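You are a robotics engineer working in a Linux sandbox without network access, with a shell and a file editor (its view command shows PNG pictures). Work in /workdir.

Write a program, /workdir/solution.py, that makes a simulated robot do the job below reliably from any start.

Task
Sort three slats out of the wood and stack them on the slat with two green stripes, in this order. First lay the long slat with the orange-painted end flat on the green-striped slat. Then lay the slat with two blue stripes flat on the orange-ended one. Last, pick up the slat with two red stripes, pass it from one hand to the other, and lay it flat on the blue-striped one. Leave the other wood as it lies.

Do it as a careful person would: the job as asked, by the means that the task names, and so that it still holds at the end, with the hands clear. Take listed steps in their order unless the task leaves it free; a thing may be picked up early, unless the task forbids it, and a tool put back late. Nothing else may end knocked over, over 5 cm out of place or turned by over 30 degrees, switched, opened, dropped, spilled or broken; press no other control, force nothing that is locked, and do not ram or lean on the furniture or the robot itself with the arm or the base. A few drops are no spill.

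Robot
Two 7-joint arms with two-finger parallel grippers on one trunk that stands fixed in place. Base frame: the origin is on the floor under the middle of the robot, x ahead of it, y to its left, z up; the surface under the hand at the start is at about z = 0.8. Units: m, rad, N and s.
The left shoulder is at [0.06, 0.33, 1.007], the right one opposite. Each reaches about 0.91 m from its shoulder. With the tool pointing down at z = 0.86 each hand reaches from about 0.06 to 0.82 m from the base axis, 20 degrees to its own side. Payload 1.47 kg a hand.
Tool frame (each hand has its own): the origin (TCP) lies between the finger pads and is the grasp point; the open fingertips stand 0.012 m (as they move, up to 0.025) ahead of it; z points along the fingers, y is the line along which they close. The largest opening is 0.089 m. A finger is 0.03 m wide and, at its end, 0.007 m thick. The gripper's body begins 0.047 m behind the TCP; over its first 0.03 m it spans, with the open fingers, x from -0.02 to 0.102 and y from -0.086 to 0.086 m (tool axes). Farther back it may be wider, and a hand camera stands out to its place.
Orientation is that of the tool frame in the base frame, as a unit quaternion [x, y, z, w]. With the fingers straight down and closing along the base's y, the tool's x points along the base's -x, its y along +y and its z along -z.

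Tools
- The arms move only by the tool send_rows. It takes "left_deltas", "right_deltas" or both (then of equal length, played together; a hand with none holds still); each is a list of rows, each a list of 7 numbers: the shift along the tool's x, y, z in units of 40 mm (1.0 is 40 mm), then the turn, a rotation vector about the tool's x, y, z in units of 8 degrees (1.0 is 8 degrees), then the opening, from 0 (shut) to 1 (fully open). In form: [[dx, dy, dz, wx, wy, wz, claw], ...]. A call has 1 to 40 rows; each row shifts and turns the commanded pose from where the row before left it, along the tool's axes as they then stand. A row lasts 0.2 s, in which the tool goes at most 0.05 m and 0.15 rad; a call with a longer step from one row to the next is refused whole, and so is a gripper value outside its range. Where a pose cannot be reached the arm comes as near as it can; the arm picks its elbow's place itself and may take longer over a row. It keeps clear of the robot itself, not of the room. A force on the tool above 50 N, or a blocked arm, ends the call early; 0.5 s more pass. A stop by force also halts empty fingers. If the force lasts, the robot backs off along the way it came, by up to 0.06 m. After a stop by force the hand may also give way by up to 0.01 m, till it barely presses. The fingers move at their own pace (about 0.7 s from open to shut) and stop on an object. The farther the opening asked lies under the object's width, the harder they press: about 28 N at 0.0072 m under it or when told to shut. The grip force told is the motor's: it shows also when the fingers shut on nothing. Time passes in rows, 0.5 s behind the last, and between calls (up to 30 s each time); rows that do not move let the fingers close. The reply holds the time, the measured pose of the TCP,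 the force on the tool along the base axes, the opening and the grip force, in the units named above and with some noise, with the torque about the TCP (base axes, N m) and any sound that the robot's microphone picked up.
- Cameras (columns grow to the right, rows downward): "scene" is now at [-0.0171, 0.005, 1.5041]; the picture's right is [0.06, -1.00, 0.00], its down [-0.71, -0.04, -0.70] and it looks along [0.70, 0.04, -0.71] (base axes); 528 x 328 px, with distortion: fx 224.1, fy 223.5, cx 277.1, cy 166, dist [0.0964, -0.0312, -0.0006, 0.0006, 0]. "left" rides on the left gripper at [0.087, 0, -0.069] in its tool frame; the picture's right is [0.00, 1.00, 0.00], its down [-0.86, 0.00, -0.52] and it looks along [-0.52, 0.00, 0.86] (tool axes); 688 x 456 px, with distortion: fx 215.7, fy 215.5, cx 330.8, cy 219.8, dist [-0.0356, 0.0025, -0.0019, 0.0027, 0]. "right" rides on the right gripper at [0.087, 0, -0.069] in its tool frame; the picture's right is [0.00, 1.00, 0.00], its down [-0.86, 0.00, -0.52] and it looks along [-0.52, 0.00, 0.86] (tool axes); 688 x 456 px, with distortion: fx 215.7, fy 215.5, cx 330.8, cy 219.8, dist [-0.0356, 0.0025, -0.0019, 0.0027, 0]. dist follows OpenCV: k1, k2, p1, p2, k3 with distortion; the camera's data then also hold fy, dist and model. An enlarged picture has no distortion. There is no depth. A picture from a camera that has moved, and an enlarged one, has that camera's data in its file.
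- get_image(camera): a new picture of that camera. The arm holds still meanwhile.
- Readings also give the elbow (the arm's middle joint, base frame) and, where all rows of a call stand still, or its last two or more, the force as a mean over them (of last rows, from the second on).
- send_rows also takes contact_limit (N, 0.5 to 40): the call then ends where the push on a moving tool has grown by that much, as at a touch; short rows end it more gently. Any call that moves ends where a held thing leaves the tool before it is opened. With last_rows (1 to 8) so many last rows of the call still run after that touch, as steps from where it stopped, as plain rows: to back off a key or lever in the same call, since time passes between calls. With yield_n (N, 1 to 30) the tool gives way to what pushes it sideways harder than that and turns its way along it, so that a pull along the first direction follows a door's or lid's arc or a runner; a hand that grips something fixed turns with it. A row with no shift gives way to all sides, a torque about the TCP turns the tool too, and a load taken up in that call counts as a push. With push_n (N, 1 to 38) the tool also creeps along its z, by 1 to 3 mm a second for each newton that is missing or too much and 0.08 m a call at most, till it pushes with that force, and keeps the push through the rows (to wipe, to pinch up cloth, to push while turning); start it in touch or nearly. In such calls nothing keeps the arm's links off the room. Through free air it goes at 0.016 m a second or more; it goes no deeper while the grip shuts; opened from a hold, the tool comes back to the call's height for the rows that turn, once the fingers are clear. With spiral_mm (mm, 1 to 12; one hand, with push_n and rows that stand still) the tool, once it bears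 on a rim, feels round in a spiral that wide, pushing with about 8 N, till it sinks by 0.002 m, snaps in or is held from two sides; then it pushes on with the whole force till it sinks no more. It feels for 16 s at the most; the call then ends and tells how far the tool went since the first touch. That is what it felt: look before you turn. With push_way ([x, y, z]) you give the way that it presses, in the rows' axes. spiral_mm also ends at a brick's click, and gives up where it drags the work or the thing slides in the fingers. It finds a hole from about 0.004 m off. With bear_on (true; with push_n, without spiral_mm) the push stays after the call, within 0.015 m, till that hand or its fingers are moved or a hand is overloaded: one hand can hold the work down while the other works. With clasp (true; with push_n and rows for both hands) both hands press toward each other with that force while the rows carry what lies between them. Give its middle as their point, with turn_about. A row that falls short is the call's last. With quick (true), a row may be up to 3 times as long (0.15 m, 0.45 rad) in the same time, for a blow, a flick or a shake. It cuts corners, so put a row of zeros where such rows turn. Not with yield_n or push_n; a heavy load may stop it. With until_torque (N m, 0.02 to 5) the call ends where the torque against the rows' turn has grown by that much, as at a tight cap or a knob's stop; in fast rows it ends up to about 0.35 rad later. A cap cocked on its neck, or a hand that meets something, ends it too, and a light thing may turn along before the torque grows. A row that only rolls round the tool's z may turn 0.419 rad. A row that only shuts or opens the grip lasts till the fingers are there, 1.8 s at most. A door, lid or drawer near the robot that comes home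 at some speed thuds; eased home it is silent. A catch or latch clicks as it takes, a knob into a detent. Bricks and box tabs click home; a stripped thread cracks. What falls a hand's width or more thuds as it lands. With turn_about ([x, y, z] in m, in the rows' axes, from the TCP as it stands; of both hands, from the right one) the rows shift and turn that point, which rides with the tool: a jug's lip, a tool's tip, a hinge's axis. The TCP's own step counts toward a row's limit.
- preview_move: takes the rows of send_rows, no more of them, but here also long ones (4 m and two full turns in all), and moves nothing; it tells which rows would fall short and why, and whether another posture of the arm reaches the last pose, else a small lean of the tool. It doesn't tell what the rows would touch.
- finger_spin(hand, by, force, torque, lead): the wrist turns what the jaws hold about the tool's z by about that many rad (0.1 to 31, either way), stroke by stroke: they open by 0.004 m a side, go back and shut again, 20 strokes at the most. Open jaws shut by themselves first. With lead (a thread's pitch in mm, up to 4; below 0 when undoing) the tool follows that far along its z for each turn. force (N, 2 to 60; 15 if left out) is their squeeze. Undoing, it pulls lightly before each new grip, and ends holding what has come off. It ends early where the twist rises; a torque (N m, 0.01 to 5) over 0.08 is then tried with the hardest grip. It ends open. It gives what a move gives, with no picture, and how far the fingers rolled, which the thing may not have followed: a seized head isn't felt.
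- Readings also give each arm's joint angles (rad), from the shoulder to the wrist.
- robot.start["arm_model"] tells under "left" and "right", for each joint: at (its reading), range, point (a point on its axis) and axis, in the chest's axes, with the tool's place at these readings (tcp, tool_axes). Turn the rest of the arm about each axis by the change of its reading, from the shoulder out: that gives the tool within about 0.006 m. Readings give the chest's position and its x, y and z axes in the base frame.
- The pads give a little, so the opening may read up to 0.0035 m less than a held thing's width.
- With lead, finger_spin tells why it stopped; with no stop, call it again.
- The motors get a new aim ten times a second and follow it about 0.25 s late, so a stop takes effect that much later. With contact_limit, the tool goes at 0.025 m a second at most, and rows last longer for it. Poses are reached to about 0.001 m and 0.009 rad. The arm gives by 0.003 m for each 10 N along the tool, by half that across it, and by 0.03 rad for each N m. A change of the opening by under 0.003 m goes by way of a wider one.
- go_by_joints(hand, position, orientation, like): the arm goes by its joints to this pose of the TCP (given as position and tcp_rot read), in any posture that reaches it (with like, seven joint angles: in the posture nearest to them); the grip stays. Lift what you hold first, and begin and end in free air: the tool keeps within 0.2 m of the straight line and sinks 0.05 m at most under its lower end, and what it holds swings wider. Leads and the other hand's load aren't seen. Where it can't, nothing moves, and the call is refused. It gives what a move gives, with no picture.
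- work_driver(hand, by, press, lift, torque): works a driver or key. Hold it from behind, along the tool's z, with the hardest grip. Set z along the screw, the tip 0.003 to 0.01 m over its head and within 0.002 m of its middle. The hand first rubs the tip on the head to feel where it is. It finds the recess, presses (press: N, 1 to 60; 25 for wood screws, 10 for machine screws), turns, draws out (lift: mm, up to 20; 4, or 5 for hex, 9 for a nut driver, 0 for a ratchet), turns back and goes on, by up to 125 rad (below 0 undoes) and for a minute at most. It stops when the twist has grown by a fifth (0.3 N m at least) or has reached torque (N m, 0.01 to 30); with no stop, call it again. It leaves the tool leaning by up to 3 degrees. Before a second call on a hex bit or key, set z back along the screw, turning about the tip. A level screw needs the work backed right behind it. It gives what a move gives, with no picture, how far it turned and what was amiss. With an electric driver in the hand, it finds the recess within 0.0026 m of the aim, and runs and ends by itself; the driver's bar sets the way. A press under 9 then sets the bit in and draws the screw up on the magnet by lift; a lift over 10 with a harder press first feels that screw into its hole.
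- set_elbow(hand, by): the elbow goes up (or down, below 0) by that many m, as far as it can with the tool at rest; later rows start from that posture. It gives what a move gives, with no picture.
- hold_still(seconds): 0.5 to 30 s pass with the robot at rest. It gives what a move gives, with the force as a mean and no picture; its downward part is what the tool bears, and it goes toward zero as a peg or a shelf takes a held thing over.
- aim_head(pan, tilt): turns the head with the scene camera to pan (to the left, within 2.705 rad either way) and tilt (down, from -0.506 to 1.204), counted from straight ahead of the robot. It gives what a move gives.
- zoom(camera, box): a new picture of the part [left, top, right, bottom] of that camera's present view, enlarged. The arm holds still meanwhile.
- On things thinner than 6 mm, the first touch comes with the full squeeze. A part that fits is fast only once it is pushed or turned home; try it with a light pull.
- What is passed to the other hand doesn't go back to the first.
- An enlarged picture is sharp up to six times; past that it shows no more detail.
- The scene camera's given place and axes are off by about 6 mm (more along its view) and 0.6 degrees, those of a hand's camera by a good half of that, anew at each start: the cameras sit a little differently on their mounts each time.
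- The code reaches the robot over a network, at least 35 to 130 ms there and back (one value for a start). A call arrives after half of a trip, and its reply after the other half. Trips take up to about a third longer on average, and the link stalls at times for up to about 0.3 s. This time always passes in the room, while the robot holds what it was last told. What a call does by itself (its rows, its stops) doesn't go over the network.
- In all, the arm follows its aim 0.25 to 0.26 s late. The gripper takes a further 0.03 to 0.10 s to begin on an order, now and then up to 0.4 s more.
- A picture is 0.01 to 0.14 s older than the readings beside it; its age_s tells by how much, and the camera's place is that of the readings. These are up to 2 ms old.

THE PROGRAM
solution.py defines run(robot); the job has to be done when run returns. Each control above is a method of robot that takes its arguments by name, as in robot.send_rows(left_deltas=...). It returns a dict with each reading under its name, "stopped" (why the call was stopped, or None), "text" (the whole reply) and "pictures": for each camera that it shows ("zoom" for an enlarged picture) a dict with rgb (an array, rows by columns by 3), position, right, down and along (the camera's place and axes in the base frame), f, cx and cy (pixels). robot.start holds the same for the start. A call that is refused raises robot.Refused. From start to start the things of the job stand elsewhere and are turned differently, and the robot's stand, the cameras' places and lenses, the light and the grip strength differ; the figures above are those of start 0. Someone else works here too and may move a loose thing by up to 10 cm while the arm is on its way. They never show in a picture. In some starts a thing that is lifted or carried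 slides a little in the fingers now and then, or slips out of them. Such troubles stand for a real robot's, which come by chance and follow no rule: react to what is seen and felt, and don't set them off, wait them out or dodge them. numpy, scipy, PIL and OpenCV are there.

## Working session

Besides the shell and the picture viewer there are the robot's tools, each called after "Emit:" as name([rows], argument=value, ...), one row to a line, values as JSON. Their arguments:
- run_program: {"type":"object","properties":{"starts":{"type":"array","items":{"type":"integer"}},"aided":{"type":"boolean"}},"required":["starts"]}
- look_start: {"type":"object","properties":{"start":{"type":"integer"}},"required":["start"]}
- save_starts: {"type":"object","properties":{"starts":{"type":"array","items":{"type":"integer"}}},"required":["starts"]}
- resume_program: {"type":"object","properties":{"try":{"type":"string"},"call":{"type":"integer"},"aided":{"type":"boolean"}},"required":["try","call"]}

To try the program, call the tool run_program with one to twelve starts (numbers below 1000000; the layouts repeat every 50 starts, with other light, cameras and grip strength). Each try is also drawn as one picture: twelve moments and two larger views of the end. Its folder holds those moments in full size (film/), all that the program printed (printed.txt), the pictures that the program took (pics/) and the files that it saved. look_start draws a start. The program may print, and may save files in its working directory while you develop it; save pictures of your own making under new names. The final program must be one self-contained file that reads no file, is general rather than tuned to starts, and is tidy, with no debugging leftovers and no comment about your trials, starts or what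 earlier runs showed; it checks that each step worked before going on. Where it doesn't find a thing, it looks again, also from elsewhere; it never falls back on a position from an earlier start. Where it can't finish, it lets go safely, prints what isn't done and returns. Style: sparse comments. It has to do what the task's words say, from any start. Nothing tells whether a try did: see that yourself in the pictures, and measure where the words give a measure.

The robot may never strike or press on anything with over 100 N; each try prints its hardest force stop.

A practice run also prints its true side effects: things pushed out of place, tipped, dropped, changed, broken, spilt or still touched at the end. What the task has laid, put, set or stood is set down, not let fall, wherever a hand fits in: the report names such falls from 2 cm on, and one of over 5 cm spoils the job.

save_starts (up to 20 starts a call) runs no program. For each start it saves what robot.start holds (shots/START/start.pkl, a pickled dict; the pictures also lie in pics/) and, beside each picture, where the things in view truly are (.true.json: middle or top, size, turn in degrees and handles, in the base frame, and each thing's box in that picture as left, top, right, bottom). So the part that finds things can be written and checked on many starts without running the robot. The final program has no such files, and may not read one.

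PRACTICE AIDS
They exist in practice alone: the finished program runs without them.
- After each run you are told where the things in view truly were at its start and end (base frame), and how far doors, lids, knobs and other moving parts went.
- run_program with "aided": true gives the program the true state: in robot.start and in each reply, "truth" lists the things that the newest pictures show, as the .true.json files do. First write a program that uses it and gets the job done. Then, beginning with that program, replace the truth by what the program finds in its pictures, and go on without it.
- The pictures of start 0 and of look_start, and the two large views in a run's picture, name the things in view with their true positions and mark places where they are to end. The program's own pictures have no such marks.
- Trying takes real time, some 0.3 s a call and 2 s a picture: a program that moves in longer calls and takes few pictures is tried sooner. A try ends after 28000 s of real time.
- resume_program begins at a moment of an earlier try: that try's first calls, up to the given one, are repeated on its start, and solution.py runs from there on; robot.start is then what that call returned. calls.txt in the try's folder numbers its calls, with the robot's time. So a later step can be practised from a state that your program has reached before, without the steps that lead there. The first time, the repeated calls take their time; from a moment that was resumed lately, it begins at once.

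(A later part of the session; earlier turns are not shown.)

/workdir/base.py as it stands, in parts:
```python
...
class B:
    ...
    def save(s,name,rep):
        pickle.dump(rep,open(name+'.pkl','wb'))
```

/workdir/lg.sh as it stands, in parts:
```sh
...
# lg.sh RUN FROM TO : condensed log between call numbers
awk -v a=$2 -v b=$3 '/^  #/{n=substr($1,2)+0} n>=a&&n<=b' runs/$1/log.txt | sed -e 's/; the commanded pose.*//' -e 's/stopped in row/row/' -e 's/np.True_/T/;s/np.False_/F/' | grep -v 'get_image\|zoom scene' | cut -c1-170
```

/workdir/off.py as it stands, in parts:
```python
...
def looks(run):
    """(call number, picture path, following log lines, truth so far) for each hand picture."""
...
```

Emit:
run_program(starts=[61,62,63,64,65,66,67,68,69,70,71,72], aided=true)

```text
start 61: the program ran to its end; ended at 276 s after 121 calls; force stops 0; side effects: none; picture: runs/019_start61/film.png
truly, at the start (base frame, m): orange-ended slat middle [0.657, 0.393, 0.853], turned 25.0 degrees; green-marked slat middle [0.3, -0.153, 0.807], turned -79.0 degrees; blue-marked slat middle [0.664, -0.382, 0.807], turned -67.0 degrees; red-marked slat middle [0.722, -0.341, 0.807], turned -67.0 degrees; blue-ended offcut middle [0.628, -0.025, 0.807], turned 22.0 degrees; wooden slat middle [0.468, 0.563, 0.808], turned -7.0 degrees; wooden offcut middle [0.644, -0.07, 0.807], turned 23.0 degrees; wooden slat middle [0.542, 0.11, 0.816], turned -112.0 degrees; wooden slat middle [0.524, 0.621, 0.808], turned -6.0 degrees; wooden slat middle [0.697, -0.092, 0.822], turned -69.0 degrees; wooden slat middle [0.512, 0.498, 0.808], turned -7.0 degrees; white-ended offcut middle [0.554, 0.513, 0.823], turned -98.0 degrees; green-ended offcut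 middle [0.522, 0.201, 0.835], turned -96.0 degrees; wooden slat middle [0.764, 0.072, 0.834], turned -67.0 degrees; wooden slat middle [0.516, 0.356, 0.822], turned 17.0 degrees; wooden slat middle [0.532, 0.905, 0.829], turned -172.0 degrees
truly, at the end (base frame, m): orange-ended slat middle [0.3, -0.151, 0.822], turned -79.0 degrees; green-marked slat middle [0.3, -0.153, 0.807], turned -79.0 degrees; blue-marked slat middle [0.3, -0.152, 0.837], turned -79.0 degrees; red-marked slat middle [0.299, -0.149, 0.852], turned -79.0 degrees; wooden slat middle [0.468, 0.563, 0.808], turned -7.0 degrees; wooden slat middle [0.524, 0.621, 0.808], turned -6.0 degrees; wooden slat middle [0.512, 0.498, 0.808], turned -7.0 degrees; white-ended offcut middle [0.554, 0.513, 0.823], turned -98.0 degrees; wood crumb middle [0.584, -0.589, 0.802], turned -68.0 degrees; wood crumb middle [0.603, -0.644, 0.802], turned 63.0 degrees; wooden slat middle [0.516, 0.356, 0.822], turned 17.0 degrees; wood crumb middle [0.622, -0.61, 0.802], turned -65.0 degrees; wood crumb middle [0.646, -0.589, 0.802], turned -40.0 degrees
The orange-ended slat lies on the green-striped slat.
The blue-striped slat lies on the orange-ended slat.
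The red-striped slat has passed from the right hand to the left.
The red-striped slat lies on the blue-striped slat.

start 62: the program ran to its end; ended at 401 s after 186 calls; force stops 0; side effects: none; picture: runs/019_start62/film.png
truly, at the start (base frame, m): orange-ended slat middle [0.757, 0.393, 0.853], turned 25.0 degrees; green-marked slat middle [0.428, -0.093, 0.807], turned -109.0 degrees; blue-marked slat middle [0.764, -0.382, 0.807], turned -67.0 degrees; red-marked slat middle [0.822, -0.341, 0.807], turned -67.0 degrees; wooden slat middle [0.568, 0.563, 0.808], turned -7.0 degrees; wooden slat middle [0.624, 0.621, 0.808], turned -6.0 degrees; wooden slat middle [0.612, 0.498, 0.808], turned -7.0 degrees; wooden offcut middle [0.744, -0.07, 0.807], turned 23.0 degrees; blue-ended offcut middle [0.728, -0.025, 0.807], turned 22.0 degrees; wooden slat middle [0.642, 0.11, 0.816], turned -112.0 degrees; white-ended offcut middle [0.654, 0.513, 0.823], turned -98.0 degrees; wooden slat middle [0.797, -0.092, 0.822], turned -69.0 degrees; wooden offcut middle [0.573, 0.338, 0.807], turned 16.0 degrees; green-ended offcut middle [0.622, 0.201, 0.835], turned -96.0 degrees; wooden slat middle [0.616, 0.356, 0.822], turned 17.0 degrees
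truly, at the end (base frame, m): orange-ended slat middle [0.429, -0.095, 0.822], turned 70.0 degrees; green-marked slat middle [0.428, -0.093, 0.807], turned -109.0 degrees; blue-marked slat middle [0.426, -0.1, 0.837], turned -110.0 degrees; red-marked slat middle [0.428, -0.102, 0.852], turned -109.0 degrees; wooden slat middle [0.568, 0.563, 0.808], turned -7.0 degrees; wooden slat middle [0.624, 0.621, 0.808], turned -6.0 degrees; wooden slat middle [0.612, 0.498, 0.808], turned -7.0 degrees; white-ended offcut middle [0.654, 0.513, 0.823], turned -98.0 degrees
Trying again: the orange-ended slat slipped out of the left hand.
The orange-ended slat lies on the green-striped slat.
The blue-striped slat lies on the orange-ended slat.
The red-striped slat has passed from the right hand to the left.
Trying again: the red-striped slat slipped out of the left hand.
The red-striped slat lies on the blue-striped slat.

start 63: the program ran to its end; ended at 268 s after 117 calls; force stops 0; side effects: none; picture: runs/019_start63/film.png
truly, at the start (base frame, m): orange-ended slat middle [0.707, 0.443, 0.853], turned 25.0 degrees; green-marked slat middle [0.394, -0.027, 0.807], turned 101.0 degrees; blue-marked slat middle [0.714, -0.332, 0.807], turned -67.0 degrees; red-marked slat middle [0.772, -0.291, 0.807], turned -67.0 degrees; green-ended offcut middle [0.572, 0.252, 0.835], turned -96.0 degrees; wooden offcut middle [0.523, 0.388, 0.807], turned 16.0 degrees; wooden slat middle [0.562, 0.313, 0.807], turned 26.0 degrees; wooden slat middle [0.566, 0.406, 0.822], turned 17.0 degrees; wooden slat middle [0.592, 0.16, 0.816], turned -112.0 degrees; blue-ended offcut middle [0.678, 0.025, 0.807], turned 22.0 degrees; wooden offcut middle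 [0.694, -0.02, 0.807], turned 23.0 degrees; wooden slat middle [0.689, 0.404, 0.839], turned 21.0 degrees; wooden slat middle [0.562, 0.548, 0.808], turned -7.0 degrees
truly, at the end (base frame, m): orange-ended slat middle [0.396, -0.037, 0.822], turned 101.0 degrees; green-marked slat middle [0.394, -0.027, 0.807], turned 102.0 degrees; blue-marked slat middle [0.397, -0.039, 0.837], turned -78.0 degrees; red-marked slat middle [0.396, -0.04, 0.852], turned -79.0 degrees; wooden slat middle [0.518, 0.613, 0.808], turned -7.0 degrees; wooden slat middle [0.562, 0.548, 0.808], turned -7.0 degrees; wooden slat middle [0.574, 0.671, 0.808], turned -6.0 degrees; white-ended offcut middle [0.604, 0.563, 0.823], turned -98.0 degrees; wooden slat middle [0.566, 0.406, 0.822], turned 17.0 degrees; wood crumb middle [0.634, -0.538, 0.802], turned -68.0 degrees; wood crumb middle [0.654, -0.594, 0.802], turned 63.0 degrees
The orange-ended slat lies on the green-striped slat.
The blue-striped slat lies on the orange-ended slat.
The red-striped slat has passed from the right hand to the left.
The red-striped slat lies on the blue-striped slat.

start 64: the program ran to its end; ended at 256 s after 122 calls; force stops 0; side effects: none; picture: runs/019_start64/film.png
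truly, at the start (base frame, m): orange-ended slat middle [0.707, 0.343, 0.853], turned 25.0 degrees; green-marked slat middle [0.359, -0.233, 0.807], turned 86.0 degrees; blue-marked slat middle [0.714, -0.432, 0.807], turned -67.0 degrees; red-marked slat middle [0.772, -0.391, 0.807], turned -67.0 degrees; blue-ended offcut middle [0.678, -0.075, 0.807], turned 22.0 degrees; wooden slat middle [0.518, 0.513, 0.808], turned -7.0 degrees; wooden slat middle [0.592, 0.06, 0.816], turned -112.0 degrees; wooden offcut middle [0.694, -0.12, 0.807], turned 23.0 degrees; wooden slat middle [0.574, 0.571, 0.808], turned -6.0 degrees; wooden slat middle [0.747, -0.142, 0.822], turned -69.0 degrees; wooden slat middle [0.562, 0.448, 0.808], turned -7.0 degrees; green-ended offcut middle [0.572, 0.151, 0.835], turned -96.0 degrees; white-ended offcut middle [0.604, 0.463, 0.823], turned -98.0 degrees; wooden slat middle [0.582, 0.855, 0.829], turned -172.0 degrees; wooden slat middle [0.544, 0.898, 0.829], turned -172.0 degrees; wooden slat middle [0.586, 0.872, 0.83], turned -172.0 degrees
truly, at the end (base frame, m): orange-ended slat middle [0.359, -0.233, 0.822], turned 86.0 degrees; green-marked slat middle [0.359, -0.233, 0.807], turned 86.0 degrees; blue-marked slat middle [0.36, -0.233, 0.837], turned -94.0 degrees; red-marked slat middle [0.359, -0.233, 0.852], turned -94.0 degrees; wooden slat middle [0.518, 0.513, 0.808], turned -7.0 degrees; wooden slat middle [0.574, 0.571, 0.808], turned -6.0 degrees; wooden slat middle [0.562, 0.448, 0.808], turned -7.0 degrees; white-ended offcut middle [0.604, 0.463, 0.823], turned -98.0 degrees; wood crumb middle [0.634, -0.639, 0.802], turned -68.0 degrees
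The orange-ended slat lies on the green-striped slat.
The blue-striped slat lies on the orange-ended slat.
The red-striped slat has passed from the right hand to the left.
The red-striped slat lies on the blue-striped slat.

start 65: the program ran to its end; ended at 268 s after 122 calls; force stops 0; side effects: none; picture: runs/019_start65/film.png
truly, at the start (base frame, m): orange-ended slat middle [0.757, 0.393, 0.853], turned 25.0 degrees; green-marked slat middle [0.423, -0.162, 0.807], turned -108.0 degrees; blue-marked slat middle [0.764, -0.382, 0.807], turned -67.0 degrees; red-marked slat middle [0.822, -0.341, 0.807], turned -67.0 degrees; wooden slat middle [0.568, 0.563, 0.808], turned -7.0 degrees; wooden slat middle [0.624, 0.621, 0.808], turned -6.0 degrees; wooden slat middle [0.612, 0.498, 0.808], turned -7.0 degrees; white-ended offcut middle [0.654, 0.513, 0.823], turned -98.0 degrees; wooden slat middle [0.642, 0.11, 0.816], turned -112.0 degrees; wooden offcut middle [0.573, 0.338, 0.807], turned 16.0 degrees; wooden slat middle [0.616, 0.356, 0.822], turned 17.0 degrees; blue-ended offcut middle [0.728, -0.025, 0.807], turned 22.0 degrees
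truly, at the end (base frame, m): orange-ended slat middle [0.424, -0.159, 0.822], turned 73.0 degrees; green-marked slat middle [0.423, -0.162, 0.807], turned -108.0 degrees; blue-marked slat middle [0.424, -0.157, 0.837], turned -108.0 degrees; red-marked slat middle [0.424, -0.158, 0.852], turned -107.0 degrees; wooden slat middle [0.568, 0.563, 0.808], turned -7.0 degrees; wooden slat middle [0.624, 0.621, 0.808], turned -6.0 degrees; wooden slat middle [0.612, 0.498, 0.808], turned -7.0 degrees; white-ended offcut middle [0.654, 0.513, 0.823], turned -98.0 degrees
The orange-ended slat lies on the green-striped slat.
The blue-striped slat lies on the orange-ended slat.
The red-striped slat has passed from the right hand to the left.
The red-striped slat lies on the blue-striped slat.

start 66: the program ran to its end; ended at 263 s after 116 calls; force stops 0; side effects: none; picture: runs/019_start66/film.png
truly, at the start (base frame, m): orange-ended slat middle [0.707, 0.343, 0.853], turned 25.0 degrees; green-marked slat middle [0.431, -0.119, 0.807], turned -93.0 degrees; blue-marked slat middle [0.714, -0.432, 0.807], turned -67.0 degrees; red-marked slat middle [0.772, -0.391, 0.807], turned -67.0 degrees; wooden slat middle [0.518, 0.513, 0.808], turned -7.0 degrees; wooden slat middle [0.592, 0.06, 0.816], turned -112.0 degrees; blue-ended offcut middle [0.678, -0.075, 0.807], turned 22.0 degrees; wooden offcut middle [0.694, -0.12, 0.807], turned 23.0 degrees; wooden slat middle [0.574, 0.571, 0.808], turned -6.0 degrees; green-ended offcut middle [0.572, 0.151, 0.835], turned -96.0 degrees; wooden slat middle [0.747, -0.142, 0.822], turned -69.0 degrees; wooden slat middle [0.562, 0.448, 0.808], turned -7.0 degrees; white-ended offcut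 middle [0.604, 0.463, 0.823], turned -98.0 degrees; wooden slat middle [0.582, 0.855, 0.829], turned -172.0 degrees; wooden slat middle [0.544, 0.898, 0.829], turned -172.0 degrees; wooden slat middle [0.562, 0.212, 0.807], turned 26.0 degrees
truly, at the end (base frame, m): orange-ended slat middle [0.431, -0.126, 0.822], turned 87.0 degrees; green-marked slat middle [0.431, -0.119, 0.807], turned -93.0 degrees; blue-marked slat middle [0.431, -0.129, 0.837], turned -93.0 degrees; red-marked slat middle [0.432, -0.132, 0.852], turned -93.0 degrees; wooden slat middle [0.518, 0.513, 0.808], turned -7.0 degrees; wooden slat middle [0.574, 0.571, 0.808], turned -6.0 degrees; wooden slat middle [0.562, 0.448, 0.808], turned -7.0 degrees; white-ended offcut middle [0.604, 0.463, 0.823], turned -98.0 degrees; wood crumb middle [0.634, -0.639, 0.802], turned -68.0 degrees
The orange-ended slat lies on the green-striped slat.
The blue-striped slat lies on the orange-ended slat.
The red-striped slat has passed from the right hand to the left.
The red-striped slat lies on the blue-striped slat.

start 67: the program ran to its end; ended at 640 s after 209 calls; force stops 0; side effects: none; picture: runs/019_start67/film.png
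truly, at the start (base frame, m): orange-ended slat middle [0.757, 0.393, 0.853], turned 25.0 degrees; green-marked slat middle [0.473, -0.138, 0.807], turned 87.0 degrees; blue-marked slat middle [0.764, -0.382, 0.807], turned -67.0 degrees; red-marked slat middle [0.822, -0.341, 0.807], turned -67.0 degrees; wooden slat middle [0.568, 0.563, 0.808], turned -7.0 degrees; wooden slat middle [0.624, 0.621, 0.808], turned -6.0 degrees; wooden slat middle [0.612, 0.498, 0.808], turned -7.0 degrees; wooden offcut middle [0.744, -0.07, 0.807], turned 23.0 degrees; blue-ended offcut middle [0.728, -0.025, 0.807], turned 22.0 degrees; white-ended offcut middle [0.654, 0.513, 0.823], turned -98.0 degrees; wooden slat middle [0.642, 0.11, 0.816], turned -112.0 degrees; wooden slat middle [0.797, -0.092, 0.822], turned -69.0 degrees
truly, at the end (base frame, m): orange-ended slat middle [0.474, -0.133, 0.822], turned 87.0 degrees; green-marked slat middle [0.473, -0.138, 0.807], turned 87.0 degrees; blue-marked slat middle [0.475, -0.133, 0.837], turned -93.0 degrees; red-marked slat middle [0.586, -0.258, 0.816], turned -93.0 degrees; wooden slat middle [0.568, 0.563, 0.808], turned -7.0 degrees; wooden slat middle [0.624, 0.621, 0.808], turned -6.0 degrees; wooden slat middle [0.612, 0.498, 0.808], turned -7.0 degrees; white-ended offcut middle [0.654, 0.513, 0.823], turned -98.0 degrees
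The orange-ended slat lies on the green-striped slat.
The blue-striped slat lies on the orange-ended slat.
The red-striped slat has passed from the right hand to the left.
Trying again: nothing bears the red-striped slat.
Trying again: the red-striped slat could not be picked up.
Trying again: the red-striped slat could not be picked up.
Trying again: the red-striped slat could not be picked up.
Trying again: the red-striped slat could not be picked up.
Trying again: the red-striped slat could not be picked up.
Trying again: the red-striped slat could not be picked up.
Trying again: the red-striped slat could not be picked up.
Trying again: the red-striped slat could not be picked up.
Trying again: the red-striped slat could not be picked up.
Trying again: the red-striped slat could not be picked up.
Trying again: the red-striped slat could not be picked up.
Trying again: the red-striped slat could not be picked up.
Trying again: the red-striped slat could not be picked up.
Trying again: the red-striped slat could not be picked up.
Trying again: the red-striped slat could not be picked up.
Trying again: the red-striped slat could not be picked up.
Trying again: the red-striped slat could not be picked up.
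Trying again: the red-striped slat could not be picked up.
Trying again: the red-striped slat could not be picked up.
Trying again: the red-striped slat could not be picked up.
Giving up: too many setbacks.
Not done: the red-striped slat is not on the blue-striped slat.

start 68: the program ran to its end; ended at 315 s after 141 calls; force stops 0; side effects: none; picture: runs/019_start68/film.png
truly, at the start (base frame, m): orange-ended slat middle [0.707, 0.443, 0.853], turned 25.0 degrees; green-marked slat middle [0.368, -0.136, 0.807], turned 101.0 degrees; blue-marked slat middle [0.714, -0.332, 0.807], turned -67.0 degrees; red-marked slat middle [0.772, -0.291, 0.807], turned -67.0 degrees; wooden slat middle [0.518, 0.613, 0.808], turned -7.0 degrees; wooden slat middle [0.574, 0.671, 0.808], turned -6.0 degrees; wooden slat middle [0.562, 0.548, 0.808], turned -7.0 degrees; white-ended offcut middle [0.604, 0.563, 0.823], turned -98.0 degrees; wooden offcut middle [0.523, 0.388, 0.807], turned 16.0 degrees; wooden slat middle [0.566, 0.406, 0.822], turned 17.0 degrees; blue-ended offcut middle [0.678, 0.025, 0.807], turned 22.0 degrees; wooden slat middle [0.592, 0.16, 0.816], turned -112.0 degrees; wooden offcut middle [0.694, -0.02, 0.807], turned 23.0 degrees
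truly, at the end (base frame, m): orange-ended slat middle [0.368, -0.133, 0.822], turned -78.0 degrees; green-marked slat middle [0.367, -0.136, 0.807], turned 102.0 degrees; blue-marked slat middle [0.368, -0.133, 0.837], turned -78.0 degrees; red-marked slat middle [0.368, -0.134, 0.852], turned -78.0 degrees; wooden slat middle [0.518, 0.613, 0.808], turned -7.0 degrees; wooden slat middle [0.562, 0.548, 0.808], turned -7.0 degrees; wooden slat middle [0.574, 0.671, 0.808], turned -6.0 degrees; white-ended offcut middle [0.604, 0.563, 0.823], turned -98.0 degrees; wooden slat middle [0.566, 0.406, 0.822], turned 17.0 degrees; wood crumb middle [0.634, -0.538, 0.802], turned -68.0 degrees; wood crumb middle [0.654, -0.594, 0.802], turned 63.0 degrees
Trying again: the orange-ended slat slipped out of the left hand.
The orange-ended slat lies on the green-striped slat.
The blue-striped slat lies on the orange-ended slat.
The red-striped slat has passed from the right hand to the left.
The red-striped slat lies on the blue-striped slat.

start 69: the program ran to its end; ended at 1192 s after 392 calls; force stops 0; side effects: none; picture: runs/019_start69/film.png
truly, at the start (base frame, m): orange-ended slat middle [0.657, 0.343, 0.853], turned 25.0 degrees; green-marked slat middle [0.288, -0.17, 0.807], turned 93.0 degrees; blue-marked slat middle [0.664, -0.432, 0.807], turned -67.0 degrees; red-marked slat middle [0.722, -0.391, 0.807], turned -67.0 degrees; blue-ended offcut middle [0.628, -0.075, 0.807], turned 22.0 degrees; wooden offcut middle [0.644, -0.12, 0.807], turned 23.0 degrees; wooden slat middle [0.468, 0.513, 0.808], turned -7.0 degrees; wooden slat middle [0.542, 0.06, 0.816], turned -112.0 degrees; wooden slat middle [0.697, -0.142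, 0.822], turned -69.0 degrees; wooden slat middle [0.524, 0.571, 0.808], turned -6.0 degrees; wooden slat middle [0.512, 0.448, 0.808], turned -7.0 degrees; white-ended offcut middle [0.554, 0.463, 0.823], turned -98.0 degrees; green-ended offcut middle [0.522, 0.151, 0.835], turned -96.0 degrees; wooden slat middle [0.532, 0.855, 0.829], turned -172.0 degrees; wooden slat middle [0.536, 0.872, 0.83], turned -172.0 degrees; wooden slat middle [0.494, 0.898, 0.829], turned -172.0 degrees
truly, at the end (base frame, m): orange-ended slat middle [0.289, -0.166, 0.822], turned -87.0 degrees; green-marked slat middle [0.288, -0.17, 0.807], turned 93.0 degrees; blue-marked slat middle [0.289, -0.161, 0.837], turned -87.0 degrees; red-marked slat middle [0.29, -0.162, 0.852], turned -87.0 degrees; wooden slat middle [0.468, 0.513, 0.808], turned -7.0 degrees; wooden slat middle [0.524, 0.571, 0.808], turned -6.0 degrees; wooden slat middle [0.512, 0.448, 0.808], turned -7.0 degrees; white-ended offcut middle [0.554, 0.463, 0.823], turned -98.0 degrees; wood crumb middle [0.584, -0.639, 0.802], turned -68.0 degrees; wood crumb middle [0.603, -0.694, 0.802], turned 63.0 degrees; wooden slat middle [0.532, 0.855, 0.829], turned -172.0 degrees; wood crumb middle [0.622, -0.66, 0.802], turned -65.0 degrees; wooden slat middle [0.494, 0.898, 0.829], turned -172.0 degrees; wooden slat middle [0.536, 0.872, 0.83], turned -172.0 degrees; wood crumb middle [0.646, -0.639, 0.802], turned -40.0 degrees; wooden slat middle [0.516, 0.306, 0.822], turned 17.0 degrees
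The orange-ended slat lies on the green-striped slat.
The blue-striped slat lies on the orange-ended slat.
Trying again: the red-striped slat slipped out of the right hand.
Trying again: the red-striped slat could not be picked up.
Trying again: the red-striped slat could not be picked up.
Trying again: the red-striped slat could not be picked up.
Trying again: the red-striped slat could not be picked up.
Trying again: the red-striped slat could not be picked up.
Trying again: the red-striped slat could not be picked up.
The red-striped slat has passed from the right hand to the left.
The red-striped slat lies on the blue-striped slat.

start 70: the program ran to its end; ended at 264 s after 119 calls; force stops 0; side effects: none; picture: runs/019_start70/film.png
truly, at the start (base frame, m): orange-ended slat middle [0.707, 0.393, 0.853], turned 25.0 degrees; green-marked slat middle [0.362, -0.119, 0.807], turned 106.0 degrees; blue-marked slat middle [0.714, -0.382, 0.807], turned -67.0 degrees; red-marked slat middle [0.772, -0.341, 0.807], turned -67.0 degrees; wooden slat middle [0.518, 0.563, 0.808], turned -7.0 degrees; wooden slat middle [0.574, 0.621, 0.808], turned -6.0 degrees; wooden slat middle [0.562, 0.498, 0.808], turned -7.0 degrees; white-ended offcut middle [0.604, 0.513, 0.823], turned -98.0 degrees; wooden slat middle [0.592, 0.11, 0.816], turned -112.0 degrees; wooden offcut middle [0.523, 0.338, 0.807], turned 16.0 degrees; wooden slat middle [0.566, 0.356, 0.822], turned 17.0 degrees; wooden slat middle [0.582, 0.905, 0.829], turned -172.0 degrees; blue-ended offcut middle [0.678, -0.025, 0.807], turned 22.0 degrees; wooden slat middle [0.544, 0.948, 0.829], turned -172.0 degrees; wooden slat middle [0.586, 0.922, 0.83], turned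 -172.0 degrees; wooden offcut middle [0.694, -0.07, 0.807], turned 23.0 degrees
truly, at the end (base frame, m): orange-ended slat middle [0.361, -0.111, 0.822], turned -74.0 degrees; green-marked slat middle [0.362, -0.119, 0.807], turned 106.0 degrees; blue-marked slat middle [0.361, -0.112, 0.837], turned -74.0 degrees; red-marked slat middle [0.362, -0.111, 0.852], turned -74.0 degrees; wooden slat middle [0.518, 0.563, 0.808], turned -7.0 degrees; wooden slat middle [0.574, 0.621, 0.808], turned -6.0 degrees; wooden slat middle [0.562, 0.498, 0.808], turned -7.0 degrees; white-ended offcut middle [0.604, 0.513, 0.823], turned -98.0 degrees; wood crumb middle [0.634, -0.588, 0.802], turned -68.0 degrees; wooden slat middle [0.566, 0.356, 0.822], turned 17.0 degrees; wood crumb middle [0.654, -0.644, 0.802], turned 63.0 degrees
The orange-ended slat lies on the green-striped slat.
The blue-striped slat lies on the orange-ended slat.
The red-striped slat has passed from the right hand to the left.
The red-striped slat lies on the blue-striped slat.

start 71: the program ran to its end; ended at 345 s after 156 calls; force stops 0; side effects: none; picture: runs/019_start71/film.png
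truly, at the start (base frame, m): orange-ended slat middle [0.657, 0.343, 0.853], turned 25.0 degrees; green-marked slat middle [0.293, -0.231, 0.807], turned -80.0 degrees; blue-marked slat middle [0.664, -0.432, 0.807], turned -67.0 degrees; red-marked slat middle [0.722, -0.391, 0.807], turned -67.0 degrees; wooden slat middle [0.468, 0.513, 0.808], turned -7.0 degrees; wooden slat middle [0.524, 0.571, 0.808], turned -6.0 degrees; wooden slat middle [0.512, 0.448, 0.808], turned -7.0 degrees; white-ended offcut middle [0.554, 0.463, 0.823], turned -98.0 degrees; wooden offcut middle [0.644, -0.12, 0.807], turned 23.0 degrees; blue-ended offcut middle [0.628, -0.075, 0.807], turned 22.0 degrees; wooden slat middle [0.697, -0.142, 0.822], turned -69.0 degrees; wooden slat middle [0.542, 0.06, 0.816], turned -112.0 degrees; wooden slat middle [0.532, 0.855, 0.829], turned -172.0 degrees; wooden slat middle [0.536, 0.872, 0.83], turned -172.0 degrees; wooden slat middle [0.494, 0.898, 0.829], turned -172.0 degrees; wooden slat middle [0.549, 0.89, 0.83], turned -172.0 degrees
truly, at the end (base frame, m): orange-ended slat middle [0.295, -0.23, 0.822], turned -79.0 degrees; green-marked slat middle [0.293, -0.231, 0.807], turned -80.0 degrees; blue-marked slat middle [0.296, -0.228, 0.837], turned -79.0 degrees; red-marked slat middle [0.296, -0.227, 0.852], turned -79.0 degrees; wooden slat middle [0.468, 0.513, 0.808], turned -7.0 degrees; wooden slat middle [0.524, 0.571, 0.808], turned -6.0 degrees; wooden slat middle [0.512, 0.448, 0.808], turned -7.0 degrees; white-ended offcut middle [0.554, 0.463, 0.823], turned -98.0 degrees; wood crumb middle [0.584, -0.639, 0.802], turned -68.0 degrees; wood crumb middle [0.603, -0.694, 0.802], turned 63.0 degrees; wooden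 slat middle [0.532, 0.855, 0.829], turned -172.0 degrees; wood crumb middle [0.622, -0.66, 0.802], turned -65.0 degrees; wooden slat middle [0.494, 0.898, 0.829], turned -172.0 degrees; wooden slat middle [0.536, 0.872, 0.83], turned -172.0 degrees; wood crumb middle [0.646, -0.639, 0.802], turned -40.0 degrees; wooden slat middle [0.516, 0.306, 0.822], turned 17.0 degrees
Trying again: the orange-ended slat slipped out of the left hand.
The orange-ended slat lies on the green-striped slat.
The blue-striped slat lies on the orange-ended slat.
The red-striped slat slid in the fingers; taking a new grip.
Trying again: the red-striped slat slipped out of the right hand.
The red-striped slat has passed from the right hand to the left.
The red-striped slat lies on the blue-striped slat.

start 72: the program ran to its end; ended at 279 s after 124 calls; force stops 0; side effects: none; picture: runs/019_start72/film.png
truly, at the start (base frame, m): orange-ended slat middle [0.757, 0.343, 0.853], turned 25.0 degrees; green-marked slat middle [0.417, -0.199, 0.807], turned 110.0 degrees; blue-marked slat middle [0.764, -0.432, 0.807], turned -67.0 degrees; red-marked slat middle [0.822, -0.391, 0.807], turned -67.0 degrees; wooden slat middle [0.568, 0.513, 0.808], turned -7.0 degrees; wooden slat middle [0.642, 0.06, 0.816], turned -112.0 degrees; blue-ended offcut middle [0.728, -0.075, 0.807], turned 22.0 degrees; wooden slat middle [0.624, 0.571, 0.808], turned -6.0 degrees; wooden offcut middle [0.744, -0.12, 0.807], turned 23.0 degrees; green-ended offcut middle [0.622, 0.151, 0.835], turned -96.0 degrees; wooden slat middle [0.612, 0.448, 0.808], turned -7.0 degrees; wooden slat middle [0.797, -0.142, 0.822], turned -69.0 degrees; white-ended offcut middle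 [0.654, 0.463, 0.823], turned -98.0 degrees; wooden slat middle [0.632, 0.855, 0.829], turned -172.0 degrees; wooden slat middle [0.594, 0.898, 0.829], turned -172.0 degrees; wooden slat middle [0.612, 0.212, 0.807], turned 26.0 degrees
truly, at the end (base frame, m): orange-ended slat middle [0.417, -0.201, 0.822], turned -70.0 degrees; green-marked slat middle [0.417, -0.199, 0.807], turned 110.0 degrees; blue-marked slat middle [0.417, -0.201, 0.837], turned -70.0 degrees; red-marked slat middle [0.418, -0.199, 0.852], turned -70.0 degrees; wooden slat middle [0.568, 0.513, 0.808], turned -7.0 degrees; wooden slat middle [0.624, 0.571, 0.808], turned -6.0 degrees; wooden slat middle [0.612, 0.448, 0.808], turned -7.0 degrees
The orange-ended slat lies on the green-striped slat.
The blue-striped slat lies on the orange-ended slat.
The red-striped slat has passed from the right hand to the left.
The red-striped slat lies on the blue-striped slat.
```

```bash
cd /workdir && n=$(grep -n "nothing bears" runs/019_start67/log.txt | head -1 | cut -d: -f1); sed -n "$((n-36)),$((n+42))p" runs/019_start67/log.txt | grep -v "get_image\|zoom" | sed -e 's/; the commanded pose.*//' | cut -c1-170
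```

```text
  #100 right 230.0 8 [0.5865, -0.2757, 0.8614] F [0.2, -0.3, -1.7] op 0.0728 q [0.6, 0.4, -0.5, 1.9, 0.1, 0.9, 1.7]  
      T red-st [0.587, -0.261, 0.848] -93.0 0 [0.84, 0.856]
best blue-s n3 [ 0.4747 -0.1312  0.845 ] yaw -92.9 pitch 0.0 roll 0.0 sides 1.00 ends 2 mark 1.00 sc 2.00
check_base [ 0.4749 -0.1311  0.845 ] yaw -92.8 pitch 0.0 roll 0.0
  #102 left 235.6 23 [0.5921, -0.1549, 0.921] F [-0.4, -0.9, -0.4] op 0.089 q [0.4, 0.8, 0.4, 1.2, 0.1, 0.9, 2.1]  
      T red-st [0.587, -0.26, 0.849] -93.0 0 [0.841, 0.856]
best red-st n91 [ 0.5873 -0.2567  0.8555] yaw -92.8 pitch 0.1 roll -0.1 sides 1.00 ends 0 mark 0.00 sc 0.93
gauge (True, 'flip 3 outset 0.0205 lean 0.104 depth 0.0110', 'dz -1.0 tilt 0.2/0 N21')
  #104 left 238.7 8 [0.5906, -0.181, 0.8925] F [0.4, 0.8, -0.5] op 0.089 q [0.5, 0.9, 0.4, 1.1, 0.1, 0.9, 2.1]  
  #105 left 241.3 9 [0.5904, -0.182, 0.8483] F [0.4, 0.5, -0.2] op 0.089 q [0.5, 0.9, 0.4, 1.2, 0.1, 0.8, 2.1]  
  #106 left 243.0 1 [0.5904, -0.1823, 0.8486] F [2.3, 1.9, 0.8] op 0.073 q [0.5, 0.9, 0.4, 1.2, 0.1, 0.8, 2.1]  
      T red-st [0.587, -0.261, 0.848] -93.0 0 [0.841, 0.856]
best red-st n169 [ 0.5867 -0.2655  0.8574] yaw -92.5 pitch 0.3 roll 0.3 sides 0.73 ends 1 mark 0.00 sc 1.02
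gauge (True, 'flip 0 outset 0.0673 lean -0.452 depth 0.0243', 'dz 1.9 tilt 0.4/0 N21')
  #108 right 245.5 1 [0.586, -0.2759, 0.8622] F [0.8, 0.1, -0.9] op 0.0887 q [0.6, 0.4, -0.5, 1.9, 0.1, 0.9, 1.7]  
      T red-st [0.586, -0.262, 0.84] -93.0 7 [0.811, 0.87]
>> The red-striped slat has passed from the right hand to the left.
  #109 right 247.3 6 [0.5841, -0.3262, 0.9484] F [-0.3, 0.1, 0.1] op 0.0887 q [0.5, 0.2, -0.5, 1.8, 0.0, 1.1, 1.6]  
      T red-st [0.586, -0.262, 0.838] -93.0 9 [0.8, 0.876]
  #110 right 250.7 13 [0.2991, -0.6015, 1.0783] F [-0.9, -1.4, -0.1] op 0.0887 q [0.2, -0.6, -0.8, 2.1, -0.4, 1.5, 1.2]  
  #111 set_elbow 252.0 [0.3, -0.6006, 1.0784] q [-0.3, -0.4, -0.4, 2.1, -0.2, 1.4, 1.0] swivel 0.25 
best red-st n182 [ 0.5861 -0.2617  0.8317] yaw -92.7 pitch -9.1 roll 0.2 sides 0.75 ends 0 mark 0.00 sc 0.47
gauge (True, 'flip 0 outset 0.0673 lean -0.614 depth 0.0111', 'dz -13.2 tilt 9.1/9 N21')
  #113 left 255.6 8 [0.4777, -0.0533, 0.908] F [0.3, -0.1, -2.1] op 0.073 q [-0.1, 0.3, 0.7, 2.1, 0.6, 0.6, 1.6]  
      T red-st [0.474, -0.133, 0.909] -93.0 2 [0.895, 0.923]
best red-st n91 [ 0.4736 -0.1431  0.8948] yaw -92.6 pitch -4.6 roll -0.1 sides 0.60 ends 0 mark 0.00 sc 0.35
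gauge (True, 'flip 0 outset 0.0673 lean -0.691 depth 0.0077', 'dz -20.7 tilt 4.6/2 N21')
  #115 left 258.6 7 [0.4792, -0.0521, 0.8771] F [1.1, 0.0, -1.5] op 0.073 q [-0.1, 0.4, 0.8, 2.1, 0.8, 0.5, 1.5]  
      T red-st [0.475, -0.131, 0.884] -93.0 3 [0.868, 0.9]
  #116 left 262.0 14 [0.4789, -0.0515, 0.8506] F [0.6, -2.0, 0.6] op 0.073 q [-0.1, 0.4, 0.8, 2.1, 0.8, 0.4, 1.4]  
      T red-st [0.475, -0.131, 0.856] -93.0 1 [0.845, 0.868]
>> Trying again: nothing bears the red-striped slat.
  #117 left 264.4 8 [0.5936, -0.1805, 0.8611] F [0.1, 0.3, -3.4] op 0.073 q [0.3, 0.9, 0.5, 1.4, 0.4, 0.6, 1.8]  
      T red-st [0.59, -0.26, 0.868] -93.0 2 [0.854, 0.882]
  #118 left 265.9 4 [0.5934, -0.177, 0.8453] F [-0.2, 0.2, -2.5] op 0.073 q [0.3, 0.9, 0.5, 1.4, 0.4, 0.6, 1.8]  
      T red-st [0.589, -0.257, 0.852] -93.0 2 [0.839, 0.864]
  #119 left 269.2 27 [0.5928, -0.1776, 0.8259] F [-0.4, 0.4, -1.3] op 0.073 q [0.3, 0.9, 0.5, 1.4, 0.4, 0.6, 1.8] stopped in row 13 (left hand): touch
      T red-st [0.589, -0.257, 0.831] -93.0 1 [0.821, 0.842]
  #120 left 270.2 1 [0.5929, -0.1775, 0.8266] F [0.4, -0.6, 1.5] op 0.0888 q [0.3, 0.9, 0.5, 1.4, 0.4, 0.6, 1.8]  
      T red-st [0.586, -0.258, 0.816] -93.0 2 [0.8, 0.831]
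  #121 left 271.8 5 [0.5925, -0.1786, 0.895] F [-0.2, -0.6, -0.1] op 0.0888 q [0.3, 0.8, 0.5, 1.4, 0.4, 0.7, 1.9]  
set_down [ 0.5892 -0.256   0.8191] yaw -92.6 pitch -0.6 roll 0.1
  #122 left 277.3 24 [0.3011, 0.6002, 1.0778] F [0.5, 0.5, 0.3] op 0.0888 q [-0.5, -0.4, -0.2, 2.1, -0.1, 1.4, 0.9]  
best red-st n237 [ 0.5917 -0.2571  0.8195] yaw -93.1 pitch -1.9 roll 0.9 sides 1.00 ends 2 mark 1.00 sc 2.06
  #124 left 283.6 23 [0.5376, -0.2116, 0.9962] F [0.2, -0.4, 0.1] op 0.0888 q [0.5, 0.7, 0.6, 1.1, -0.4, 1.1, 1.0]  
  #125 set_elbow 284.8 [0.5375, -0.2115, 0.9957] q [0.5, 0.7, 0.6, 1.1, -0.4, 1.1, 1.0] swivel 0.41 
best red-st n99 [ 0.5866 -0.2516  0.8207] yaw -92.1 pitch -0.0 roll -0.0 sides 0.85 ends 2 mark 1.00 sc 1.97
best red-st n405 [ 0.5865 -0.2574  0.8225] yaw -92.3 pitch -2.5 roll 0.2 sides 1.00 ends 2 mark 1.00 sc 2.02
best red-st n513 [ 0.5865 -0.257   0.8224] yaw -92.3 pitch -2.4 roll 0.2 sides 1.00 ends 2 mark 1.00 sc 2.02
choose_grip None
plan_slide [-0. -0.  0.]
>> Trying again: the red-striped slat could not be picked up.
  #127 left 295.4 23 [0.2977, 0.596, 1.084] F [-0.4, 0.0, -0.1] op 0.0888 q [-0.5, -0.4, -0.2, 2.1, -0.1, 1.4, 0.9]  
best red-st n235 [ 0.5912 -0.2567  0.82  ] yaw -93.1 pitch -1.9 roll 0.9 sides 1.00 ends 2 mark 1.00 sc 2.06
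  #129 left 301.9 23 [0.5416, -0.2118, 0.9974] F [0.6, -0.6, -0.6] op 0.0888 q [0.5, 0.8, 0.5, 1.0, -0.4, 1.1, 1.0]  
  #130 set_elbow 303.0 [0.5418, -0.2114, 0.9972] q [0.6, 0.7, 0.4, 1.0, -0.3, 1.1, 0.9] swivel 0.32 
best red-st n99 [ 0.5864 -0.2515  0.8208] yaw -92.0 pitch -0.0 roll -0.0 sides 0.85 ends 2 mark 1.00 sc 1.97
best red-st n405 [ 0.5864 -0.2573  0.8225] yaw -92.3 pitch -2.5 roll 0.2 sides 1.00 ends 2 mark 1.00 sc 2.02
best red-st n513 [ 0.5864 -0.2569  0.8225] yaw -92.3 pitch -2.4 roll 0.2 sides 1.00 ends 2 mark 1.00 sc 2.02
choose_grip None
plan_slide [-0. -0.  0.]
>> Trying again: the red-striped slat could not be picked up.
  #132 left 314.6 23 [0.3005, 0.5983, 1.076] F [-0.2, 0.6, -0.1] op 0.0888 q [-0.3, -0.4, -0.4, 2.1, -0.2, 1.4, 1.0]  
best red-st n234 [ 0.5913 -0.2567  0.82  ] yaw -93.1 pitch -1.9 roll 0.9 sides 1.00 ends 2 mark 1.00 sc 2.06
  #134 left 321.5 23 [0.5336, -0.2111, 0.9987] F [0.2, -0.2, 0.6] op 0.0888 q [0.6, 0.7, 0.4, 1.1, -0.3, 1.1, 0.9]  
best red-st n99 [ 0.5864 -0.2516  0.8205] yaw -92.0 pitch -0.0 roll -0.0 sides 0.62 ends 2 mark 1.00 sc 1.90
best red-st n405 [ 0.5864 -0.2575  0.8224] yaw -92.3 pitch -2.6 roll 0.2 sides 1.00 ends 2 mark 1.00 sc 2.02
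best red-st n513 [ 0.586  -0.2584  0.8242] yaw -92.3 pitch -2.8 roll 5.5 sides 1.00 ends 2 mark 1.00 sc 1.96
```

```bash
cd /workdir && n=$(grep -n "slipped" runs/019_start69/log.txt | head -1 | cut -d: -f1); sed -n "$((n-6)),$((n+75))p" runs/019_start69/log.txt | grep -v "get_image\|zoom\|n405\|n513\|set_elbow" | sed -e 's/; the commanded pose.*//; s/ q \[[^]]*\]//' | cut -c1-140 | head -60; grep -E "^(grasp|plan_slide|>>)" runs/019_start69/log.txt | cut -c1-40 | tail -n +14 | tr '\n' ';' | sed -e 's/plan_slide//g; s/grasp (//g; s/None//g' | cut -c1-1500; python3 - <<'E'
from off import *
L=looks('runs/019_start67'); ims=[]
for n,pic,lines,T in L:
    if n in(107,112,114): ims.append(np.array(Image.open(pic).convert('RGB'))[::1,100:560])
Image.fromarray(np.hstack(ims)).save('m.png')
E
```

```text
best red-st n104 [ 0.6803 -0.3863  0.8554] yaw -67.0 pitch -0.6 roll -0.1 sides 0.80 ends 0 mark 0.00 sc 0.82
gauge (True, 'flip 3 outset 0.0196 lean 0.008 depth 0.0133', 'dz -0.1 tilt 0.6/0 N27')
  #97 right 219.1 10 [0.4568, -0.2915, 0.8576] F [0.1, -0.2, -0.1] op 0.0 stopped in row 10 (right hand): the held thing left the tool; the 
      T red-st [0.518, -0.311, 0.816] -82.0 2 [0.8, 0.831]
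  #98 hold_still 
>> Trying again: the red-striped slat slipped out of the right hand.
  #99 right 223.9 14 [0.2976, -0.5992, 1.077] F [-1.0, 1.2, 0.1] op 0.0889  
best red-st n104 [ 0.5197 -0.3142  0.8222] yaw -82.7 pitch -1.5 roll 0.4 sides 1.00 ends 2 mark 1.00 sc 2.10
  #102 right 230.5 15 [0.5033, -0.3162, 1.0124] F [0.1, -0.2, 0.3] op 0.0889  
best red-st n99 [ 0.5182 -0.3023  0.827 ] yaw -81.0 pitch -0.0 roll -0.0 sides 0.69 ends 2 mark 0.99 sc 1.87
choose_grip flip 3 outset 0.0200 lean 0.000 depth 0.0135
  #104 right 240.7 14 [0.5209, -0.3226, 0.9065] F [-1.0, 0.7, 0.2] op 0.0889  
best red-st n15 [ 0.5164 -0.2961  0.824 ] yaw -82.5 pitch 0.0 roll -0.1 sides 0.31 ends 1 mark 0.18 sc 1.38
confirm False
grasp ('moved', None)
  #106 right 245.3 15 [0.5019, -0.3051, 1.0177] F [-0.5, 0.4, 0.1] op 0.0889  
best red-st n99 [ 0.5168 -0.3045  0.8237] yaw -81.4 pitch -0.0 roll -0.0 sides 0.85 ends 2 mark 1.00 sc 1.94
choose_grip flip 3 outset 0.0200 lean 0.000 depth 0.0135
plan_slide [ 0. -0.  0.]
  #108 right 254.4 14 [0.5174, -0.3241, 0.9027] F [-0.4, -0.3, 0.4] op 0.0889  
best red-st n15 [ 0.5172 -0.3076  0.8264] yaw -82.5 pitch -0.0 roll 0.1 sides 0.50 ends 1 mark 0.20 sc 1.30
confirm False
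grasp ('moved', None)
  #110 right 258.6 15 [0.5012, -0.3073, 1.0151] F [-0.2, 0.8, -0.6] op 0.0889  
best red-st n99 [ 0.517  -0.3044  0.8236] yaw -81.4 pitch -0.0 roll -0.0 sides 0.92 ends 2 mark 1.00 sc 1.96
choose_grip flip 3 outset 0.0200 lean 0.000 depth 0.0135
plan_slide [ 0. -0.  0.]
  #112 right 268.3 14 [0.5185, -0.3218, 0.9027] F [0.2, -0.2, 0.8] op 0.0889  
best red-st n15 [ 0.5176 -0.3012  0.826 ] yaw -81.3 pitch -0.0 roll -0.2 sides 0.35 ends 1 mark 0.19 sc 1.30
confirm False
grasp ('moved', None)
  #114 right 272.9 15 [0.5013, -0.3075, 1.0141] F [-0.9, 0.3, -0.3] op 0.0889  
best red-st n99 [ 0.5172 -0.3044  0.8237] yaw -81.5 pitch -0.0 roll -0.0 sides 0.69 ends 2 mark 1.00 sc 1.89
choose_grip flip 3 outset 0.0200 lean 0.000 depth 0.0135
plan_slide [ 0. -0.  0.]
  #116 right 281.1 14 [0.5171, -0.3258, 0.9039] F [0.4, -0.1, 0.1] op 0.0889  
best red-st n15 [ 0.517  -0.3077  0.8267] yaw -82.6 pitch 0.0 roll 0.3 sides 0.56 ends 1 mark 0.18 sc 1.36
confirm True
  #118 right 284.2 9 [0.521, -0.3232, 0.8592] F [0.6, 0.2, -0.2] op 0.0  
  #119 right 285.0 1 [0.5189, -0.3242, 0.8615] F [-0.4, 0.7, -0.2] op 0.0  
  #120 right 287.6 11 [0.5193, -0.324, 0.8472] F [-0.5, 0.6, -0.2] op 0.0 stopped in row 10 (right hand): touch
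      T red-st [0.518, -0.311, 0.815] -82.0 2 [0.8, 0.831]
  #121 right 288.6 2 [0.5188, -0.3253, 0.8571] F [0.4, -0.1, 0.6] op 0.0  
      T red-st [0.518, -0.311, 0.816] -82.0 2 [0.8, 0.831]
  #122 right 290.0 1 [0.5187, -0.3253, 0.8568] F [0.4, -0.1, -0.7] op 0.089  
best red-st n15 [ 0.5185 -0.3118  0.823 ] yaw -82.7 pitch -0.0 roll 0.0 sides 0.41 ends 0 mark 0.00 sc 0.90
confirm False
grasp ('moved', None)
  #124 right 294.9 16 [0.4988, -0.306, 1.0144] F [-0.2, 0.4, 0.8] op 0.089  
best red-st n99 [ 0.5182 -0.302   0.827 ] yaw -81.0 pitch -0.0 roll 0.0 sides 0.77 ends 2 mark 1.00 sc 1.90
choose_grip flip 3 outset 0.0200 lean 0.000 depth 0.0135
  #126 right 302.8 14 [0.5222, -0.3227, 0.9072] F [0.1, -0.5, 0.7] op 0.089  
best red-st n15 [ 0.5163 -0.2957  0.8244] yaw -81.3 pitch 0.0 roll 0.2 sides 0.31 ends 1 mark 0.18 sc 1.34
confirm False
grasp ('moved', None)
  #128 right 307.5 15 [0.5007, -0.3041, 1.016] F [-0.2, 0.5, -0.1] op 0.089  
best red-st n99 [ 0.5181 -0.3022  0.8269] yaw -81.0 pitch -0.0 roll -0.0 sides 0.77 ends 2 mark 1.00 sc 1.90
 [ 0. -0.  0.];'moved', ); [ 0. -0.  0.];'moved', );'moved', );'moved', ); [ 0. -0.  0.];'moved', ); [ 0. -0.  0.];'moved', ); [ 0. -0.  0.];'moved', );>> Trying again: the red-striped slat co;'moved', ); [ 0. -0.  0.];'moved', );'moved', ); [ 0. -0.  0.];'moved', ); [ 0. -0.  0.];'moved', );'moved', );'moved', ); [ 0. -0.  0.];'moved', ); [ 0. -0.  0.];'moved', );>> Trying again: the red-striped slat co;'moved', ); [ 0. -0.  0.];'moved', );'moved', );'moved', ); [ 0. -0.  0.];'moved', );'moved', );'moved', ); [ 0. -0.  0.];'moved', );'moved', );>> Trying again: the red-striped slat co;'moved', ); [ 0. -0.  0.];'moved', );'moved', ); [ 0. -0.  0.];'moved', ); [ 0. -0.  0.];'moved', ); [ 0. -0.  0.];'moved', );'moved', ); [ 0.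 -0.  0.];'moved', ); [ 0. -0.  0.];'moved', );>> Trying again: the red-striped slat co;'moved', ); [ 0. -0.  0.];'moved', );'moved', ); [ 0. -0.  0.];'moved', ); [ 0. -0.  0.];'moved', );'moved', );'moved', ); [ 0. -0.  0.];'moved', ); [ 0. -0.  0.];'moved', );>> Trying again: the red-striped slat co;'moved', ); [ 0. -0.  0.];'moved', );'moved', ); [ 0. -0.  0.];'moved', ); [ 0. -0.  0.];'moved', );'moved', );'moved', );'moved', ); [ 0. -0.  0.];'moved', );>> Trying again: the red-striped slat co; [ 0. -0.  0.];'moved', ); [ 0. -0.  0.];'moved', ); [ 0. -0.  0.];'moved', );'moved', ); [ 0. -0.  0.];'moved', ); [ 0. -0.  0.];'held', 'flip 3 outset 0.0209 lea;>> The red-striped slat has passed from ;>> The red-striped slat lies on the blue;
```

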